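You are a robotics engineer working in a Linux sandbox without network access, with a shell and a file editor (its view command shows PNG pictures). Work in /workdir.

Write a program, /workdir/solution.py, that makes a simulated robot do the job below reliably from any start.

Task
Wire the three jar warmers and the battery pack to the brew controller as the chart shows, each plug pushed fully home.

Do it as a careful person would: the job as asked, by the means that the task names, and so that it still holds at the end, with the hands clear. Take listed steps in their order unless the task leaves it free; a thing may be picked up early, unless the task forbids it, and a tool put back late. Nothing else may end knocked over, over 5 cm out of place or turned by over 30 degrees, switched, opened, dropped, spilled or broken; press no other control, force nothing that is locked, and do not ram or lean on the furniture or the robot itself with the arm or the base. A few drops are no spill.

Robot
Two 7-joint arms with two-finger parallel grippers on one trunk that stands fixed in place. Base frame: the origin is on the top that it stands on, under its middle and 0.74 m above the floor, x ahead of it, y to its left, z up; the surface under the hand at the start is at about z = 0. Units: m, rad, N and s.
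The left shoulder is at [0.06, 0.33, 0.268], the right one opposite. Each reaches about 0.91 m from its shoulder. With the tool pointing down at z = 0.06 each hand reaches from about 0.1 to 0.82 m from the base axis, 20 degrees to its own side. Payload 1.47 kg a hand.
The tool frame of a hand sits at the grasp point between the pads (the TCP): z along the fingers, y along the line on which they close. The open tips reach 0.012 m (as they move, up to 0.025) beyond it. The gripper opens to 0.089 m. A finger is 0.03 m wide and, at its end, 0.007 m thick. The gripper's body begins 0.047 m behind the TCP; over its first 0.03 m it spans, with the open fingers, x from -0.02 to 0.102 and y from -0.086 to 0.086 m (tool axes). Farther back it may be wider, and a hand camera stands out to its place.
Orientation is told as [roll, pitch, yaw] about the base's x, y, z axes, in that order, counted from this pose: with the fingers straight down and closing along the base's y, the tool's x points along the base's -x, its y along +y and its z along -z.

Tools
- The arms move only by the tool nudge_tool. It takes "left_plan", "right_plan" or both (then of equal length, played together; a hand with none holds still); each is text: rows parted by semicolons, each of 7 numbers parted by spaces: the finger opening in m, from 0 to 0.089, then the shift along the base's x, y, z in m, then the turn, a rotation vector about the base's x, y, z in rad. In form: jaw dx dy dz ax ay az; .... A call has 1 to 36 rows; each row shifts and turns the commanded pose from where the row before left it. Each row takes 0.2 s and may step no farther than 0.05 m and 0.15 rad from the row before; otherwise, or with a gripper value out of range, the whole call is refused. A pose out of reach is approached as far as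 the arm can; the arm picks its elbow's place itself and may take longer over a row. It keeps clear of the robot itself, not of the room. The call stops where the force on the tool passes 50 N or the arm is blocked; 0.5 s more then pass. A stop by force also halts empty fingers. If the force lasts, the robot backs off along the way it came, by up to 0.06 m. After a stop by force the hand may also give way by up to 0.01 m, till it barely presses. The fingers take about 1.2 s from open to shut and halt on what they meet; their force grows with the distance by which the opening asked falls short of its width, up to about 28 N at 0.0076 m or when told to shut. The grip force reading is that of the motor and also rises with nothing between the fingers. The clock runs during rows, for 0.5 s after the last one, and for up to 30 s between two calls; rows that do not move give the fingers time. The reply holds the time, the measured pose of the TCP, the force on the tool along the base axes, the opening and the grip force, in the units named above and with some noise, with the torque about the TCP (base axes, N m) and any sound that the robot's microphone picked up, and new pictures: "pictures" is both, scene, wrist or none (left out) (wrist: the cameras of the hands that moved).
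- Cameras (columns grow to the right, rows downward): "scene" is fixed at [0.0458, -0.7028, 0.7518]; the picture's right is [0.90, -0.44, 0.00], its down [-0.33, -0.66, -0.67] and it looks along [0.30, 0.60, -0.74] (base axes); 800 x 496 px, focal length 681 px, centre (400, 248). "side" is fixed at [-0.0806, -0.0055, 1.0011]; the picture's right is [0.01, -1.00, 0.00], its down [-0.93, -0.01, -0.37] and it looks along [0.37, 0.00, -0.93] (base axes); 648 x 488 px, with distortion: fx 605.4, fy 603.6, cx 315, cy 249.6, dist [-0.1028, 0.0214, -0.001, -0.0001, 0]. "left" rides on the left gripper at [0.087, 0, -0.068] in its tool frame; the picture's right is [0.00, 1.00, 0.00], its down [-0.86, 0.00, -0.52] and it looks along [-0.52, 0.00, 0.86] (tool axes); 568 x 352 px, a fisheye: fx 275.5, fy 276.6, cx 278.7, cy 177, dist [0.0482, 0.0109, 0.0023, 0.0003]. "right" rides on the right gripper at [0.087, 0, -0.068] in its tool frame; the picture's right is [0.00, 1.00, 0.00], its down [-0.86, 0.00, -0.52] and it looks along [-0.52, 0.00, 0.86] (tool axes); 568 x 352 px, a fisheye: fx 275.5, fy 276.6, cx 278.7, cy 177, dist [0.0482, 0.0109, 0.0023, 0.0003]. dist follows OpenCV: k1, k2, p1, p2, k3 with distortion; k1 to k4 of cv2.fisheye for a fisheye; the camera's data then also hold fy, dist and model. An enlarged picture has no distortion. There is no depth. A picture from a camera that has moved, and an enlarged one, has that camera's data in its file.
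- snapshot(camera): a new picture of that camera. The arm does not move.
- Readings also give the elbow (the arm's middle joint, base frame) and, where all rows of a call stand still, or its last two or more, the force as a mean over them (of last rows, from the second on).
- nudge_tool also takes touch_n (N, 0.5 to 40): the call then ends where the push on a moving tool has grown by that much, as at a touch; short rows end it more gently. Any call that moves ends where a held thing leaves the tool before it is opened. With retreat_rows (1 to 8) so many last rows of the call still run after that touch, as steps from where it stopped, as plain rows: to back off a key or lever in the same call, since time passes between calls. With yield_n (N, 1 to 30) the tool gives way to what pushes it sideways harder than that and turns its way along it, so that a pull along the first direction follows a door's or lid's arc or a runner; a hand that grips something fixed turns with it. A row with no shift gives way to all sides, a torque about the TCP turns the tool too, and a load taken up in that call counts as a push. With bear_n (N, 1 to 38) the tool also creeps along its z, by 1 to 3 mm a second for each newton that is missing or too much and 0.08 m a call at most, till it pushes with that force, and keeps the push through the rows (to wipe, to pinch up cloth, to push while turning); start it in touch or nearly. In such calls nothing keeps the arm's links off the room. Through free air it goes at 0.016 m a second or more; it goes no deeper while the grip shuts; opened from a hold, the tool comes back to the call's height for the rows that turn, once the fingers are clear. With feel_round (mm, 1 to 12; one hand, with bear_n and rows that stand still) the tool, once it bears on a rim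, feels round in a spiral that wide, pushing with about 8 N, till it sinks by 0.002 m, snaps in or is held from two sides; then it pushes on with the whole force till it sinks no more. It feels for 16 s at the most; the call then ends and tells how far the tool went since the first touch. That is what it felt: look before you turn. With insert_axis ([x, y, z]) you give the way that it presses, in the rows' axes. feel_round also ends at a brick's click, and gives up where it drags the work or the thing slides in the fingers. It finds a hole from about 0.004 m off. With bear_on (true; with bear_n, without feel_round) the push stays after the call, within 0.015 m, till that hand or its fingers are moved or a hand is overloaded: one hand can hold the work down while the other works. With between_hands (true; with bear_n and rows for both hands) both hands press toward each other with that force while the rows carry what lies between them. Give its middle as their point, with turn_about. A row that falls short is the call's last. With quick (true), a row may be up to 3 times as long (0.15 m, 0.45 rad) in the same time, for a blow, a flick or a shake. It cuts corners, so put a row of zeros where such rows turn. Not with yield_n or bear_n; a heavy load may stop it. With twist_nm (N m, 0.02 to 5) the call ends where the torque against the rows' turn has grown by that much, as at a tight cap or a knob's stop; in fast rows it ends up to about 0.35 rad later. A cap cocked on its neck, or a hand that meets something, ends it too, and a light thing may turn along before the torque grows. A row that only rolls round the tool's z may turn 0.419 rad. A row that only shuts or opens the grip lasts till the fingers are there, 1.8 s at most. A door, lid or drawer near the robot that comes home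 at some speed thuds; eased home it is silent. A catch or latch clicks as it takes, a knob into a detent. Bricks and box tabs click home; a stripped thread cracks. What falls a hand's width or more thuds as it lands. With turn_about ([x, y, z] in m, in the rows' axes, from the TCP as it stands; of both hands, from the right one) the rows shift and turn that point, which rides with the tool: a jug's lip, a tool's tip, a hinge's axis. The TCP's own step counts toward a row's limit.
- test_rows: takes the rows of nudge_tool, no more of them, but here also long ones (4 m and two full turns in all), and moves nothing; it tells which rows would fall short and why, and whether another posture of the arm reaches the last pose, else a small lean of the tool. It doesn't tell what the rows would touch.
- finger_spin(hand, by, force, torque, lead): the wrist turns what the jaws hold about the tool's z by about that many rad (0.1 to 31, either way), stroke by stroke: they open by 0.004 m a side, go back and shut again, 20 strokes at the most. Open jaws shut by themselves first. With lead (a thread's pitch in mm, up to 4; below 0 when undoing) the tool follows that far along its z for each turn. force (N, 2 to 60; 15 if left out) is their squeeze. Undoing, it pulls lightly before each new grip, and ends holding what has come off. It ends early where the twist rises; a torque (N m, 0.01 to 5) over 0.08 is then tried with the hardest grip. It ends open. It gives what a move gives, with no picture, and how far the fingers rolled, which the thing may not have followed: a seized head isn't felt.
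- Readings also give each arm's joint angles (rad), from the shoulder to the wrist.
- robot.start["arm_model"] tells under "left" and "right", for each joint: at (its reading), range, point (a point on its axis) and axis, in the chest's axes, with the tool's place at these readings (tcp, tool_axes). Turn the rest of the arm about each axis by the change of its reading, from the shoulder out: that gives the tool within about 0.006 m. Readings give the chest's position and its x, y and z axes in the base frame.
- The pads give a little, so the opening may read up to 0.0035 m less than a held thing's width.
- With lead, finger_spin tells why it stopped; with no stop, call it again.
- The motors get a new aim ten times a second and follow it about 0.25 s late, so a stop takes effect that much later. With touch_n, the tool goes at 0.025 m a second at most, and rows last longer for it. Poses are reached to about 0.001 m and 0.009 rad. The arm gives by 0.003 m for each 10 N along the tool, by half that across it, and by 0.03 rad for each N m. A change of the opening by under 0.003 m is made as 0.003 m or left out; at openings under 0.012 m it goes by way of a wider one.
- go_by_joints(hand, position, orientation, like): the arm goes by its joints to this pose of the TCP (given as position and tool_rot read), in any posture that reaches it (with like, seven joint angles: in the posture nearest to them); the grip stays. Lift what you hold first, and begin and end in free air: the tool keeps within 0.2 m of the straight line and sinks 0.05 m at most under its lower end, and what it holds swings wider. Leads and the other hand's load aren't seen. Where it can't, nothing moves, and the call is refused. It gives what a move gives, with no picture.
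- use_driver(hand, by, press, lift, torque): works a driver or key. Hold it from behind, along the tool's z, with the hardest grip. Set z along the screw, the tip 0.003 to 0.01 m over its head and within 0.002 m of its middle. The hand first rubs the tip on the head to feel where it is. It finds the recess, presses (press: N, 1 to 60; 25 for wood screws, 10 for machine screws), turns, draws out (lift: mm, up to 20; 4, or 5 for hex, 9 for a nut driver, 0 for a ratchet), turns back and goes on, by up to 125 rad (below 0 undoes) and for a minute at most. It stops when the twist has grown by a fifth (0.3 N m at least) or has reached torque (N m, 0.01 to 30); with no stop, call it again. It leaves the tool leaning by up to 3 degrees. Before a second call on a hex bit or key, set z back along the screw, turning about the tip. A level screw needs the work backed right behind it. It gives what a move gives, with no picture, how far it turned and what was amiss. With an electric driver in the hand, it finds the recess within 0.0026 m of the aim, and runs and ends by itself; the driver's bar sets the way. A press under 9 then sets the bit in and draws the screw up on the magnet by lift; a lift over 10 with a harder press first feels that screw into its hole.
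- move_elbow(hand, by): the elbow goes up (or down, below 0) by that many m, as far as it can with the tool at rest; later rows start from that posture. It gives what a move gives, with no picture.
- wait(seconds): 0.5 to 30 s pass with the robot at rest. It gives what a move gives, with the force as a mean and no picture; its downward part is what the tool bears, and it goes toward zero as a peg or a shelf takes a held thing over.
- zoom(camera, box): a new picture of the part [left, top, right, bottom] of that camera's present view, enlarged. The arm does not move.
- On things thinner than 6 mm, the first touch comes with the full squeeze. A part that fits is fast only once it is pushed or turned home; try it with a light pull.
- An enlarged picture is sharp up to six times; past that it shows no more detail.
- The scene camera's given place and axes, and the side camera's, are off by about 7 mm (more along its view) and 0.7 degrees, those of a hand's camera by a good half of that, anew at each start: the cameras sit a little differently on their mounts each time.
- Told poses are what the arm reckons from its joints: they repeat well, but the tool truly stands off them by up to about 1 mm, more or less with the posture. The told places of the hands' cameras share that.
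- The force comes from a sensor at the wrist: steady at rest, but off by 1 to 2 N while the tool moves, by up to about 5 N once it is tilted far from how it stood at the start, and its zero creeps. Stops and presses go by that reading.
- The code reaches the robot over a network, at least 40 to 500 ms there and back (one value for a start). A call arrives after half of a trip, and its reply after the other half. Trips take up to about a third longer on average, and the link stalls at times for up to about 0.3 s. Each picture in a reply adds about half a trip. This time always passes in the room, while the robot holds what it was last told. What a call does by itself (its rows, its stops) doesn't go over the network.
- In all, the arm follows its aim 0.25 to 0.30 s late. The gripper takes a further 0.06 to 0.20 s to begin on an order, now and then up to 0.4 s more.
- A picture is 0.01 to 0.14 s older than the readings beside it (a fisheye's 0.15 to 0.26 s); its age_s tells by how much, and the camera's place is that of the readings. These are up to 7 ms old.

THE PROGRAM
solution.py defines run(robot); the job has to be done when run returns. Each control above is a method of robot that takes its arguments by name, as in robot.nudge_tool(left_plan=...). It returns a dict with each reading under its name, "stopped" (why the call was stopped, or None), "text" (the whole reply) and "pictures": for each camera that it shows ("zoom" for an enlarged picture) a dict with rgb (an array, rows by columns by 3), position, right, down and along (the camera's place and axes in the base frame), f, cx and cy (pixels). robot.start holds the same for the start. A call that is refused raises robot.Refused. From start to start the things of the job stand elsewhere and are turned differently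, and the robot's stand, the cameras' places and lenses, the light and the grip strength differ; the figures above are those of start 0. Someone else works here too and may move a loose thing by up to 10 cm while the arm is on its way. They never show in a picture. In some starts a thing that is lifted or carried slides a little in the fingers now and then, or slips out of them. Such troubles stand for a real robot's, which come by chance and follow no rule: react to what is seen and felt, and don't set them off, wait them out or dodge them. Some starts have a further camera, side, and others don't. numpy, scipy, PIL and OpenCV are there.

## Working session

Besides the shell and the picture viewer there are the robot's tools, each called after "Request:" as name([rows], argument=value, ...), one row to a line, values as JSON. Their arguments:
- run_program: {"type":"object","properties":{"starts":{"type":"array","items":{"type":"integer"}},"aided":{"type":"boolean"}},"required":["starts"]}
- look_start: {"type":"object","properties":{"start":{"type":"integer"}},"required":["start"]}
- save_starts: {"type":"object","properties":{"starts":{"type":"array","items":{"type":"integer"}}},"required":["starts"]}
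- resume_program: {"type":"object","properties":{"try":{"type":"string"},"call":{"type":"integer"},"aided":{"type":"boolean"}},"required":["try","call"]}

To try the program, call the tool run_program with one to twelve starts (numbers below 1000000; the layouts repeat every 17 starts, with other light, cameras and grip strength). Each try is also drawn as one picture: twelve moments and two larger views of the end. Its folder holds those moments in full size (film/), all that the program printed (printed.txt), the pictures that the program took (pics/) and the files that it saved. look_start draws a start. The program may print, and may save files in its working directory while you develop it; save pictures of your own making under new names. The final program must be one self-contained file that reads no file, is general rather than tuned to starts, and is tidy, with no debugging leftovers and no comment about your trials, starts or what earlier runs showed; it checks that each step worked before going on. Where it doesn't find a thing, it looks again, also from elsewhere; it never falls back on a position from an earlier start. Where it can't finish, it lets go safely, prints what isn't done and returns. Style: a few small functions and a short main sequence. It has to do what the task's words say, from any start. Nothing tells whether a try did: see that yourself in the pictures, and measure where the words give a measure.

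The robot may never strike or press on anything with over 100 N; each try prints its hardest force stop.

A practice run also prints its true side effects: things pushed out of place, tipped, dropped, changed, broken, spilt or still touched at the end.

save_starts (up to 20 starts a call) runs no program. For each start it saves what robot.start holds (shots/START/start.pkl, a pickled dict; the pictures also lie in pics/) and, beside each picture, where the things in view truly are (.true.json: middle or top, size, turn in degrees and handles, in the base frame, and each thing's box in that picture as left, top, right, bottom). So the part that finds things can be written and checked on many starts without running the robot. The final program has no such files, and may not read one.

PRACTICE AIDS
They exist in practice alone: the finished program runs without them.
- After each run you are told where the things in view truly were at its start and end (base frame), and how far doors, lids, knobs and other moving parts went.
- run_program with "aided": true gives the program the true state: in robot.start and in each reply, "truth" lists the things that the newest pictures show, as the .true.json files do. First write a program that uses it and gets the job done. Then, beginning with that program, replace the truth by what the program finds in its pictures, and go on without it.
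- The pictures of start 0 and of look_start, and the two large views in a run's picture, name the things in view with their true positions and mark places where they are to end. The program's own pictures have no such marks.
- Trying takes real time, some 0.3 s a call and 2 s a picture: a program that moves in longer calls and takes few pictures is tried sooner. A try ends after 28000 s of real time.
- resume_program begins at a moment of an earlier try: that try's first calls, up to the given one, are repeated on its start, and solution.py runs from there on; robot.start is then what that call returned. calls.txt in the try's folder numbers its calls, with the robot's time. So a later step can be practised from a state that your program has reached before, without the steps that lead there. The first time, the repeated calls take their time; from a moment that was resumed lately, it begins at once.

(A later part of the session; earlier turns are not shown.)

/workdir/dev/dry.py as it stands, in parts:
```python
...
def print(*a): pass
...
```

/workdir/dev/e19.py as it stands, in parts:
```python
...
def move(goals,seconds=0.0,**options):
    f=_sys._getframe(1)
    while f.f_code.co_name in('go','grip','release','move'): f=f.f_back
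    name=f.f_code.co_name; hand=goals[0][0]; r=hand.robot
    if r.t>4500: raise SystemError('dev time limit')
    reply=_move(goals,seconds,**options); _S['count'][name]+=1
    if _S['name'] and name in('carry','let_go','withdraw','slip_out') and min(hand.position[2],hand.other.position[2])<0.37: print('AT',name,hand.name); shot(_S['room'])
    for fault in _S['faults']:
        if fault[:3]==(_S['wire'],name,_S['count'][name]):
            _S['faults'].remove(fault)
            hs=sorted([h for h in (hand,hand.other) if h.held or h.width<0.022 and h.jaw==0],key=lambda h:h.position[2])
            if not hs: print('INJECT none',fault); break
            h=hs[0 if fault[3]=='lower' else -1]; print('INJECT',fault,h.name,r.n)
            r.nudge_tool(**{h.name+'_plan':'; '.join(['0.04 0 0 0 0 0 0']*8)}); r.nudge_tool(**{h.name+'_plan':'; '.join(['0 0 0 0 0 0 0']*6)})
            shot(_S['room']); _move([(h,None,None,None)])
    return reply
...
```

View /workdir/dev/v/m.jpg

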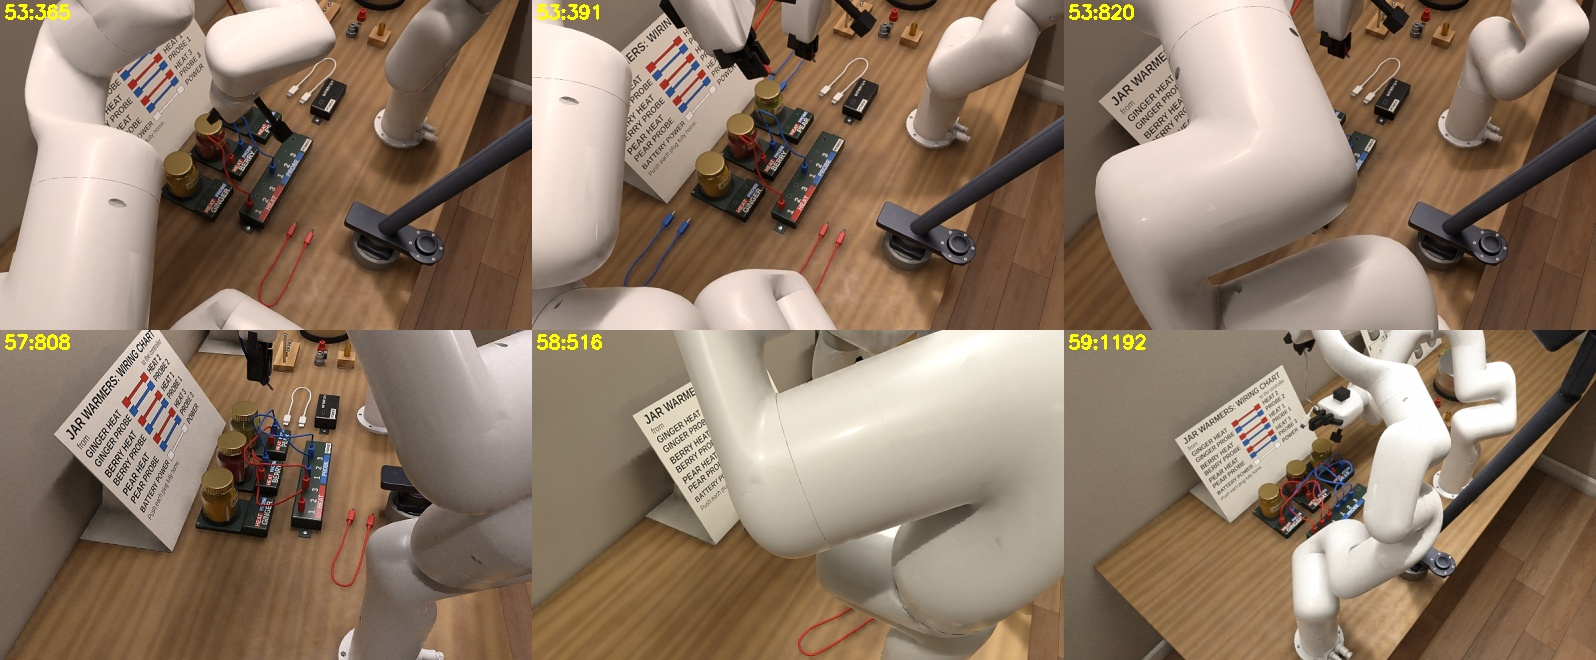

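```bash
cd /workdir/runs; f(){ grep "^  \[$2\]" $1/log.txt | sed 's/0\././g; s/, /,/g; s/nudge_tool//' | cut -c1-520; }; for c in 818 819 823; do f 037_start153 $c; done; echo; for c in 389 390; do f 037_start153 $c; done; echo; for c in 806 807; do f 037_start157 $c; done; echo; for c in 514 515 522; do f 037_start158 $c; done; echo normal; grep "touch_n': 12" 037_start158/log.txt | sed -n '2,3p' | sed 's/0\././g; s/, /,/g; s/nudge_tool//' | cut -c1-420
```

```text
  [818] t=1766.1  L p[.2929,.0392,.5452] r[-.001,.622,.785] f[1.8,.1,-.7] m[-.2,.21,-.03] w.0127/28.3 q[.95,-.16,-.4,1.4,.59,1.98,-1.58] R p[.2994,-.0774,.3246] r[-.004,-.269,.0] f[-.4,-.1,-.9] m[.01,-.07,.03] w.0127/27.9 q[.65,-.61,.23,2.35,-.08,1.21,-2.27] {'touch_n': 12} 
  [819] t=1769.8  L p[.2793,.0737,.4926] r[-.011,.389,.339] f[2.2,-3.9,.4] m[-.16,.18,-.1] w.0133/28.1 q[1.0,-.2,-.33,1.49,.3,2.03,-2.01] R p[.2891,-.0891,.3735] r[-.051,-.016,.028] f[-.9,3.5,-2.5] m[-.44,-.08,.16] w.0127/28.5 q[.67,-.46,.13,2.06,.01,1.57,-2.39] {'touch_n': 12} ["stopped in row 11 (left hand): the force on the tool changed by as much as was asked; the commanded pose now lies on the row's line,as far along as the tool got"]
  [823] t=1785.1  L p[.2794,.0729,.4924] r[-.007,.386,.344] f[2.2,-3.6,.3] m[-.17,.17,-.09] w.0133/27.9 q[.96,-.2,-.29,1.49,.31,2.03,-2.01] R p[.2891,-.0889,.3743] r[-.052,-.019,.026] f[-.9,2.9,-1.9] m[-.34,-.08,.16] w.0127/28.2 q[.72,-.46,.1,2.05,-.01,1.57,-2.36] {'touch_n': 12} ["stopped in row 11 (left hand): the force on the tool changed by as much as was asked; the commanded pose now lies on the row's line,as far along as the tool got"]

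  [389] t=867.2  L p[.2979,.0447,.5152] r[.012,.628,.791] f[1.4,.2,-.2] m[-.21,.17,-.02] w.0133/27.8 q[-1.13,.58,2.16,1.56,.13,1.75,-1.24] R p[.2988,-.0757,.3244] r[.0,-.265,.003] f[-.2,.7,-.1] m[-.1,-.05,.03] w.0133/28.1 q[.05,-.79,.64,2.34,.31,1.25,-2.62] {'touch_n': 12} 
  [390] t=87.5  L p[.2911,.0716,.4686] r[.005,.41,.384] f[1.1,-2.4,.5] m[-.1,.1,-.05] w.0127/27.5 q[-1.02,.59,2.15,1.58,-.08,1.91,-1.57] R p[.2899,-.088,.3697] r[-.052,-.03,.025] f[.0,2.6,-1.6] m[-.31,.04,.1] w.0133/28.0 q[.02,-.59,.58,2.06,.25,1.59,-2.64] {'touch_n': 12} ["stopped in row 11 (left hand): the force on the tool changed by as much as was asked; the commanded pose now lies on the row's line,as far along as the tool got"]

  [806] t=166.9  L p[.2982,.076,.3237] r[.0,-.26,.002] f[-.3,-1.2,-.4] m[.18,-.08,-.03] w.0131/28.2 q[1.16,-.59,-.15,2.34,-.32,1.26,-2.04] R p[.2978,-.0429,.5158] r[-.003,.621,-.782] f[-.6,.7,-.2] m[.12,-.07,-.04] w.0128/27.9 q[.23,-.18,.19,1.5,.67,1.98,-1.73] {'touch_n': 12} 
  [807] t=1664.2  L p[.2904,.0884,.3688] r[.054,-.035,-.019] f[-.8,-3.1,-1.3] m[.37,-.11,-.12] w.0131/28.3 q[1.18,-.48,-.24,2.07,-.17,1.56,-2.19] R p[.2913,-.0707,.4685] r[.008,.405,-.375] f[-.3,2.2,.5] m[.13,-.08,.01] w.0128/27.5 q[.29,-.2,.24,1.56,.4,2.0,-2.12] {'touch_n': 12} ["stopped in row 11 (left hand): the force on the tool changed by as much as was asked; the commanded pose now lies on the row's line,as far along as the tool got"]

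  [514] t=1136.8  L p[.3199,-.0134,.5462] r[.007,.911,1.316] f[-1.2,-1.5,-.1] m[.13,-.1,.1] w.0128/28.1 q[-1.54,.59,2.44,1.85,.37,1.19,-.99] R p[.3357,-.0275,.2981] r[-.351,-.394,-.405] f[.1,.0,.0] m[-.04,.05,.01] w.0128/28.4 q[-1.7,-2.01,.26,1.72,1.28,2.6,-3.06] {'touch_n': 12} ["right hand out of reach,approached as far as the arm can: row 2 (row 2: the arm would meet the robot's body; short by .004 m and .017 rad)"]
  [515] t=1137.8  L p[.3196,-.013,.5433] r[-.001,.899,1.29] f[-1.4,-1.5,-.1] m[.14,-.12,.12] w.0128/28.0 q[-1.53,.58,2.43,1.85,.36,1.21,-1.0] R p[.3348,-.028,.3001] r[-.345,-.384,-.41] f[.0,.0,-.1] m[-.05,.04,.03] w.0128/27.8 q[-1.7,-2.0,.26,1.71,1.28,2.61,-3.06] {'touch_n': 12} ['stopped in row 2 (left hand): the arm was blocked (arm near the other arm); the commanded pose is now the measured one']
  [522] t=1146.4  L p[.3259,-.0233,.542] r[-.093,.951,1.3] f[-1.2,-1.6,-.2] m[.12,-.1,.13] w.0128/27.9 q[-1.57,.62,2.49,1.95,.35,1.04,-.98] R p[.3341,-.0285,.3056] r[-.327,-.359,-.43] f[.0,-.1,.2] m[-.02,.03,.01] w.0128/27.0 q[-1.7,-1.97,.27,1.7,1.27,2.62,-3.06] {'touch_n': 12} ['stopped in row 1 (left hand): the arm was blocked (arm near the other arm); the commanded pose is now the measured one']
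normal
  [56] t=115.2  L p[.2924,.0396,.5452] r[.003,.628,.786] f[-.4,-.8,.0] m[.08,-.06,-.03] w.0131/27.9 q[.57,-.14,-.1,1.39,.65,2.02,-1.63] R p[.2975,-.0754,.3244] r[-.002,-.264,.004] f[-.3,.4,-.5] m[-.06,-.05,.0] w.0128/27.8 q[.61,-.61,.26,2.35,-.05,1.21,-2.29] {'touch_n': 12} 
  [57] t=12.9  L p[.2672,.108,.4437] r[-.001,.202,-.002] f[-.1,-.2,.0] m[.01,-.02,-.01] w.0131/28.1 q[.69,-.38,.01,1.77,.14,1.9,-2.41] R p[.2872,-.1082,.4182] r[.003,.206,-.005] f[-.1,.3,-.4] m[-.03,-.01,.01] w.0128/27.8 q[.6,-.36,.04,1.83,.15,1.83,-2.46] {'touch_n': 12} 
```

```bash
cd /workdir/dev; cat > t46.py <<'E'
import sys,re,glob,numpy as np
for d in sorted(glob.glob('/workdir/runs/037*')+glob.glob('/workdir/runs/026*')):
    last={};out=[];n=0
    for l in open(d+'/log.txt'):
        m=re.match(r'GRIP (\w+) (\w+) (\w+) call (\d+) width (\S+) truth \(\[(.*?)\], \((.*?), (.*?)\)\)',l)
        if not m: continue
        v=np.array(eval(m[6]))
        if np.linalg.norm(v)>25: last.pop(m[2],None); continue
        if m[1]=='caught': last[m[2]]=v
        elif m[1]=='hover' and m[2] in last:
            a=last.pop(m[2]); n+=1
            if np.linalg.norm(v)>4 or int(m[8])>5: out.append(f"{m[4]}{m[2][0]}{m[3][0]} {np.round(a).astype(int).tolist()}>{np.round(v).astype(int).tolist()} t{m[8]}".replace(', ',','))
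    print(d[14:],n,' | '.join(out)[:400])
E
python t46.py
```

```text
026_start0 10 
026_start18 10 80lb [1,0,-1]>[1,0,-4] t3 | 271rb [0,0,-2]>[-1,0,-4] t2
026_start20 10 482rb [2,0,-2]>[1,0,-3] t8
026_start22 10 
026_start23 10 
026_start24 10 
026_start26 10 
026_start28 10 
026_start31 2 
026_start33 10 
026_start36 10 80lb [0,0,-2]>[0,2,-4] t1
026_start38 12 
037_start144 8 
037_start145 8 445lb [1,0,-4]>[0,-1,-5] t2
037_start146 8 
037_start147 10 
037_start150 10 693lb [1,0,-2]>[0,-1,-4] t4
037_start152 8 295rb [-1,-1,-2]>[0,0,-2] t6
037_start153 10 
037_start156 10 
037_start157 10 1006lb [4,1,2]>[3,0,-2] t28
037_start158 10 
037_start159 11 312lr [-6,0,3]>[-6,0,4] t2
037_start160 8 
```

```bash
cd /workdir; ls; ls src dev | head -150; wc -l src/*.py
```

```text
__pycache__
dev
old
pics
runs
shots
solution.py
src
start0
dev:
dbg.py
dry.py
e1.py
e10.py
e11.py
e12.py
e13.py
e14.py
e15.py
e16.py
e17.py
e18.py
e19.py
e2.py
e3.py
e4.py
e5.py
e6.py
e7.py
e8.py
e9.py
fake.py
k1.py
kin.py
lg.py
lib0.py
mk.sh
mk2.sh
mont.py
mounts7.pkl
off.py
picof.py
pics.py
pl.py
pl2.py
state.py
sum.py
t1.py
t10.py
t11.py
t12.py
t13.py
t14.py
t15.py
t16.py
t17.py
t18.py
t19.py
t2.py
t20.py
t21.py
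t22.py
t23.py
t24.py
t25.py
t26.py
t27.py
t28.py
t29.py
t3.py
t30.py
t31.py
t32.py
t33.py
t34.py
t35.py
t36.py
t37.py
t38.py
t39.py
t4.py
t40.py
t41.py
t42.py
t43.py
t44.py
t45.py
t46.py
t5.py
t6.py
t7.py
t8.py
t9.py
tools.py
top.py
two.py
v
wh.py
wh2.py

src:
a_core.py
b_calib.py
c_devices.py
d_chart.py
e_plugs.py
f_survey.py
g_room.py
h_pick.py
i_hang.py
j_plug.py
z_main.py
  225 src/a_core.py
  111 src/b_calib.py
  112 src/c_devices.py
   64 src/d_chart.py
  122 src/e_plugs.py
   41 src/f_survey.py
  181 src/g_room.py
   98 src/h_pick.py
  121 src/i_hang.py
  260 src/j_plug.py
   81 src/z_main.py
 1416 total
```

```bash
cd /workdir; cat src/a_core.py src/i_hang.py
```

```text
"""Wire the jar warmers and the battery pack to the brew controller as the chart shows."""
import functools
from dataclasses import dataclass

import cv2
import numpy as np
from scipy.ndimage import binary_fill_holes, map_coordinates, median_filter
from scipy.optimize import least_squares
from scipy.spatial.distance import cdist
from scipy.spatial.transform import Rotation

UP = np.array([0.0, 0.0, 1.0])
TOOL_DOWN = np.diag([-1.0, 1.0, -1.0])
SHOULDER = np.array([0.06, 0.33, 0.268])
CAMERA_IN_TOOL = np.array([0.087, 0.0, -0.068])
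CAMERA_PITCH = 0.545          # angle between the fingers and the hand camera's axis
OPEN = 0.089
ELBOW_UP = [0.1, -0.7, 0, 2.3, 0, 1.55, -1.45]        # the usual posture, with the wrist free to turn either way
WRIST_OVER = [0.3, 0.1, 0.6, 2.75, -2.7, -0.2, 1.6]   # the posture for reaching down close to the shoulder


class Trouble(Exception):
    """A step did not work."""


class Stuck(Exception):
    """The job cannot be finished."""


def unit(v):
    return v / np.linalg.norm(v, axis=-1, keepdims=True)


def turn(vector):
    return Rotation.from_rotvec(vector).as_matrix()


def heading(angle):
    return np.array([np.cos(angle), np.sin(angle), 0.0])


def wrap(angle):
    return (angle + np.pi) % (2 * np.pi) - np.pi


def attitude(angles):
    """Tool axes for [roll, pitch, yaw]."""
    return Rotation.from_euler("xyz", angles).as_matrix() @ TOOL_DOWN


# ---------------------------------------------------------------- cameras

class View:
    """A picture with its camera model, corrected by the camera's mount (turn, shift) and colour gain."""

    def __init__(self, picture, mount=np.zeros(6), gain=np.ones(3)):
        self.picture = picture
        self.rgb = np.float32(picture["rgb"] * gain)
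        told = np.column_stack([picture["right"], picture["down"], picture["along"]])
        told = Rotation.from_matrix(told).as_matrix()
        self.axes = told @ turn(mount[:3])
        self.origin = np.asarray(picture["position"]) + told @ mount[3:]
        self.focal = np.array([picture["f"], picture.get("fy", picture["f"])])
        self.centre = np.array([picture["cx"], picture["cy"]]) - 0.5
        self.fisheye = picture["dist"] if picture.get("model") == "fisheye" else None

    def _stretch(self, angle):
        return 1 + sum(k * angle ** (2 * i + 2) for i, k in enumerate(self.fisheye))

    def pixels(self, points):
        local = (np.asarray(points) - self.origin) @ self.axes
        if self.fisheye is None:
            flat = local[..., :2] / np.maximum(local[..., 2:], 1e-4)
        else:
            radius = np.linalg.norm(local[..., :2], axis=-1, keepdims=True) + 1e-12
            angle = np.arctan2(radius, local[..., 2:])
            flat = local[..., :2] / radius * angle * self._stretch(angle)
        return flat * self.focal + self.centre

    def rays(self, pixels):
        flat = (np.asarray(pixels, float) - self.centre) / self.focal
        depth = np.ones_like(flat[..., :1])
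        if self.fisheye is not None:
            radius = angle = np.linalg.norm(flat, axis=-1, keepdims=True) + 1e-12
            for _ in range(8):
                angle = radius / self._stretch(angle)
            flat, depth = flat / radius * np.sin(angle), np.cos(angle)
        return unit(np.concatenate([flat, depth], -1)) @ self.axes.T

    def sample(self, points):
        """The colours at which a grid of points appears; black outside the picture."""
        at = np.clip(self.pixels(points), -9, 9999).astype(np.float32)
        return cv2.remap(self.rgb, at[..., 0], at[..., 1], cv2.INTER_LINEAR)


# ---------------------------------------------------------------- arms

class Hand:
    """One arm, with its last readings and the plug that it holds (in the tool frame)."""

    def __init__(self, robot, name):
        self.robot, self.name = robot, name
        self.side = 1 if name == "left" else -1
        self.mount, self.gain = np.zeros(6), np.ones(3)
        self.lens = View(robot.start["pictures"][name])
        self.angles, self.held, self.other = np.zeros(3), None, None
        self.read(robot.start)
        self.jaw = min(self.width, OPEN)

    def read(self, reply):
        self.position = np.array(reply[self.name + "_position"])
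        self.angles = self.angles + wrap(np.array(reply[self.name + "_tool_rot"]) - self.angles)
        self.width = reply[self.name + "_gripper_width"]
        self.load = np.array([reply[self.name + "_contact_force"], reply[self.name + "_wrist_torque"]])

    def go(self, position=None, angles=None, jaw=None, **options):
        return move([(self, position, angles, jaw)], **options)

    def fits(self, held):
        return abs(self.width - BODY[held.colour][held.quarters()]) < 0.003

    def grip(self, held):
        """Shut the fingers on a plug that is to sit in them as `held`."""
        self.go(jaw=0)
        if not self.fits(held):
            raise Trouble(f"the {self.name} hand missed a {held.colour} plug")
        self.held = held

    def release(self, gap):
        self.held = None
        self.go(jaw=min(self.width + gap, OPEN))

    def can_reach(self, *poses):
        """Whether the arm can go through these poses from where it is."""
        rows, path = [], [(self.position, self.angles), *poses]
        for start, end in zip(path, path[1:]):
            rows += rows_between(start, end, self.jaw, 4 + int(abs(end[1] - start[1]).max() * 2), eased=False)
        return "short" not in self.robot.test_rows(**{self.name + "_plan": "; ".join(rows)})["text"]

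    def unfold(self, position, angles, like):
        """Go to a pose by the joints, in the posture nearest to `like`."""
        try:
            reply = self.robot.go_by_joints(hand=self.name, position=position.tolist(), orientation=angles.tolist(), like=like)
        except self.robot.Refused as refusal:
            raise Trouble(f"the {self.name} arm cannot unfold ({refusal})") from None
        self.angles = angles
        self.read(reply)

    def rest(self):
        self.unfold(*waiting(self), ELBOW_UP)

    def look(self, point=None, field=0.62):
        """An enlarged picture round a point, field rad to each side."""
        axes = attitude(self.angles)
        right, down, along = (axes @ turn([0, -CAMERA_PITCH, 0]) @ turn(UP * np.pi / 2)).T
        lens = View(self.lens.picture | dict(position=self.position + axes @ CAMERA_IN_TOOL, right=right, down=down,
                                             along=along), self.mount)
        height, width = lens.rgb.shape[:2]
        half = min(field * lens.focal[0], height / 2)
        x, y = np.clip(lens.centre if point is None else lens.pixels(point), half, [width - half, height - half])
        box = [int(x - half), int(y - half), int(x + half), int(y + half)]
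        return View(self.robot.zoom(camera=self.name, box=box)["pictures"]["zoom"], self.mount, self.gain)


def waiting(hand):
    return np.array([0.33, 0.4 * hand.side, 0.36]), UP * hand.side * np.pi / 2


def pose_for(held, plug):
    """The tool pose at which a plug that sits in the tool as `held` stands as `plug`."""
    axes = plug.axes @ held.axes.T
    return plug.front - axes @ held.front, Rotation.from_matrix(axes @ TOOL_DOWN).as_euler("xyz")


def wrist(hand, pose):
    """Where the wrist is for a pose, from the shoulder, mirrored to the left side."""
    return (pose[0] - 0.25 * attitude(pose[1])[:, 2]) * [1, hand.side, 1] - SHOULDER


def rows_between(start, end, jaw, count, eased=True):
    """Rows from one pose to another, easing in and out so that a hanging plug stays still."""
    share = np.linspace(0, 1, count + 1)
    if eased and count > 3:
        share = share - np.sin(2 * np.pi * share) / (2 * np.pi)
    places, angles = (a + np.outer(share, b - a) for a, b in zip(start, end))
    turns = Rotation.from_euler("xyz", angles)
    rows = np.hstack([np.diff(places, axis=0), (turns[1:] * turns[:-1].inv()).as_rotvec()])
    return [" ".join(f"{v:.5f}" for v in (jaw, *row)) for row in rows]


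def move(goals, seconds=0.0, **options):
    """Take hands together to their goals (hand, position, angles, jaw); None keeps a value."""
    goals = [(hand, hand.position if p is None else np.array(p, float),
              hand.angles if a is None else np.array(a, float), hand.jaw if j is None else j)
             for hand, p, a, j in goals]
    hands = goals[0][0], goals[0][0].other
    need = max(max(np.linalg.norm(p - hand.position) / 0.024, abs(a - hand.angles).sum() / 0.07)
               for hand, p, a, _ in goals)
    count = int(np.ceil(max(need, seconds / 0.2, 1)))
    plans = {hand.name + "_plan": rows_between((hand.position, hand.angles), (p, a), j, count, eased=not options)
             for hand, p, a, j in goals}
    for first in range(0, count, 36):
        reply = hands[0].robot.nudge_tool(
            **{key: "; ".join(rows[first:first + 36]) for key, rows in plans.items()}, **options)
        if reply["stopped"]:
            break
    for hand, _, a, j in goals:
        hand.angles, hand.jaw = (hand.angles + a) / 2, j
    for hand in hands:
        hand.read(reply)
    for hand in hands:
        if hand.held and not hand.fits(hand.held):
            hand.held = None
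            raise Trouble(f"a plug slipped out of the {hand.name} hand")
    for hand, p, a, _ in goals:
        if not options and max(np.linalg.norm(hand.position - p), 0.1 * abs(hand.angles - a).max()) > 0.01:
            raise Trouble(f"the {hand.name} hand fell short of its goal ({reply['stopped']})")
    return reply


def camera_over(eye, target, yaw):
    """The tool pose that puts the hand camera at eye, tipped toward target in the plane of that yaw."""
    sight = np.asarray(target, float) - eye
    angles = np.array([0, CAMERA_PITCH - np.arctan2(sight @ heading(yaw), -sight[2]), yaw])
    return eye - attitude(angles) @ CAMERA_IN_TOOL, angles


# ---------------------------------------------------------------- changing the grip

HANG = np.array([0.33, 0, 0.23])      # where a free plug is to hang
LIFT = 0.07                           # takes a hanging plug out of the way, to see what is behind it


def changed(view, before):
    """Above 0 where a view shows something that was not there before; light and shade count for little."""
    pixels = np.dstack(np.meshgrid(*map(np.arange, view.rgb.shape[1::-1]))).astype(np.float32)
    new, old = (np.log(blur(rgb, 0.8) + 20) for rgb in (view.rgb, before.sample(view.origin + view.rays(pixels) * 0.35)))
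    fine_new, fine_old = (grey(image) - blur(grey(image), 4) for image in (new, old))
    shift = peak(cv2.matchTemplate(fine_old[95:-95, 95:-95], fine_new[100:-100, 100:-100], cv2.TM_CCOEFF_NORMED))[1] - 5
    old = cv2.remap(old, pixels + np.float32(shift), None, cv2.INTER_CUBIC)
    old += cv2.resize(median_filter((new - old)[4::8, 4::8], (3, 25, 1)), new.shape[1::-1])
    allowed = 0.08 + 0.7 * np.linalg.norm(np.gradient(old, axis=(0, 1)), axis=0)
    votes = np.clip(2 * (abs(new - old) / allowed).max(-1) - 2, -1, 1)
    votes = cv2.morphologyEx(cv2.GaussianBlur(votes, (0, 0), 1.2, sigmaY=2.5), cv2.MORPH_CLOSE, np.ones((15, 5)))
    return np.where(binary_fill_holes(votes > 0), abs(votes), votes)


def hanging_plug(views, shapes, colour, near):
    """The lowest plug that hangs near a point, with the share of its outline that fits."""
    span = np.arange(-0.07, 0.071, 0.002)
    points = near + np.stack(np.meshgrid(span, span, span), -1).reshape(-1, 3)
    score = -0.03 * points[:, 2]
    for view, shape in zip(views, shapes):
        distance = edge_distance(view, shape)
        for rise in (-0.007, 0.007):
            depth = -map_coordinates(distance, view.pixels(points + UP * rise).T[::-1], order=1)
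            depth *= np.linalg.norm(points - view.origin, axis=1)
            score += (np.minimum(depth, 0.005) - np.maximum(depth - 0.011, 0)) / 2
    guess = Plug(colour, points[score > score.max() - 0.0003].mean(0) - UP * 0.014, TOOL_DOWN @ turn(UP * np.pi / 2))
    return fit_plug(views, shapes, guess, np.array([0.01, 0.01, 0.01, 0.3, 0.3, 10]), (0.003, 0.0012, 0.0005),
                    (0, 0.5, 1) if colour != "white" else np.arange(8) * np.pi / 8)


def holding(hand, point, turned=False):
    """The pose from which the lead's other plug hangs at a point; turned gives that plug most of a quarter turn."""
    angles = np.array([0, 0.52, hand.side * 2.85] if turned else [0, 1.05, hand.side * np.pi / 2])
    plug = hand.held.carried(np.zeros(3), attitude(angles))
    half_bend = np.arccos(plug.axes[2, 2]) / 2
    sag = 0.058 * (heading(angles[2]) * np.sin(half_bend) - UP * np.cos(half_bend)) - UP * 0.279
    return point - plug.along(-0.037) - sag, angles


def hoist(hand):
    """Lift a lead gently by one plug, if the other may lie among the devices."""
    if hand.position[2] < 0.4:
        for pose in ((np.append(hand.position[:2], 0.35), hand.angles), holding(hand, HANG + UP * LIFT)):
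            if hand.go(*pose, touch_n=12)["stopped"]:
                raise Trouble("the lead has caught on something")


def sight_plug(catcher, turned, aside):
    """The plug that hangs below the other hand, and how well it fits. What is behind it is seen first.

    A square plug is looked at from two places, the flat one from three."""
    holder, near = catcher.other, HANG + UP * 0.014
    yaws = np.array([aside - 0.6, 0, 0.48] if holder.held.colour == "white" else [aside - 0.6, aside + 0.2]) * catcher.side
    poses = [camera_over(near - heading(yaw) * 0.18 + UP * 0.125, near, yaw) for yaw in yaws]
    holder.go(*holding(holder, HANG + UP * LIFT, turned), seconds=4.2)
    backs, views = [], []
    for pose in poses:
        catcher.go(*pose, OPEN)
        backs.append(catcher.look(near, 0.42))
    holder.go(*holding(holder, HANG, turned), seconds=2)
    holder.go(seconds=5)
    for pose in poses[::-1]:
        catcher.go(*pose)
        views.append(catcher.look(near, 0.42))
    plug, fit = hanging_plug(views, list(map(changed, views, backs[::-1])), holder.held.colour, near)
    note_catch(catcher, plug, fit)
    return plug, fit


def catch(catcher, quarters):
    """Grip the plug that hangs from the other hand, on its sides (quarters 0) or faces (1), ready for plugging in."""
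    holder, colour = catcher.other, catcher.other.held.colour
    grips = [plugging_grip(colour, q) for q in range(4) if colour != "white" or q % 2 == quarters]
    likely = colour == "white" and not quarters and not ready(holder)
    for turned, aside in ((likely, 0), (not likely, 0), (not likely, 0.2), (likely, 0.2)):
        plug, fit = sight_plug(catcher, turned, aside)
        held = min(grips, key=lambda option: abs(pose_for(option, plug)[1][2] - 0.35 * catcher.side))
        position, angles = pose_for(held, plug)
        print('ANGLES', angles)
        if fit > 0.5 and abs(angles[2] - 0.4 * catcher.side) < 1:
            catcher.go(position - heading(angles[2]) * 0.04, angles, 0.045)
            catcher.go(position, angles, seconds=1.2)
            catcher.grip(held)
            note_grip(catcher, 'caught')
            return
    raise Trouble("the hanging plug is not seen clearly or is turned away")


def on_circle(hand, rise, yaw):
    """The pose in which a hand holds its end of the taut cord on an upright circle: rise 0 at its foot, pi at its top."""
    stages = [0, np.pi / 2, np.pi]
    angles = np.array([0, np.interp(rise, stages, [-LEAN, 0.2, 1.05]), np.interp(rise, stages, [yaw, yaw, hand.side * np.pi / 2])])
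    end = HANG + UP * 0.205 + 0.108 * np.array([0, hand.side * np.sin(rise), -np.cos(rise)])
    return end - hand.held.carried(np.zeros(3), attitude(angles)).along(-0.077), angles


def change_places(rising, yaw):
    """With a plug in each hand, bring the lower hand on top; the other comes down to a yaw."""
    sinking, old_yaw = rising.other, rising.angles[2] * (abs(rising.angles[2]) > 2)
    for rise in np.linspace(0, np.pi, 5):
        goals = [(rising, *on_circle(rising, rise, old_yaw), None), (sinking, *on_circle(sinking, np.pi - rise, yaw), None)]
        if move(goals, touch_n=12)["stopped"]:
            raise Trouble("the cord has caught on a hand")


def let_go(hand):
    """Open the fingers and draw them back: by a little among the devices, wide in free air."""
    if hand.position[2] < 0.15:
        hand.release(0.006)
        hand.go(hand.position + UP * 0.05, seconds=1.2, touch_n=20)
    else:
        hand.release(0.037)
        hand.go(hand.position - attitude(hand.angles)[:, 2] * 0.06, seconds=1.5, touch_n=20)
```

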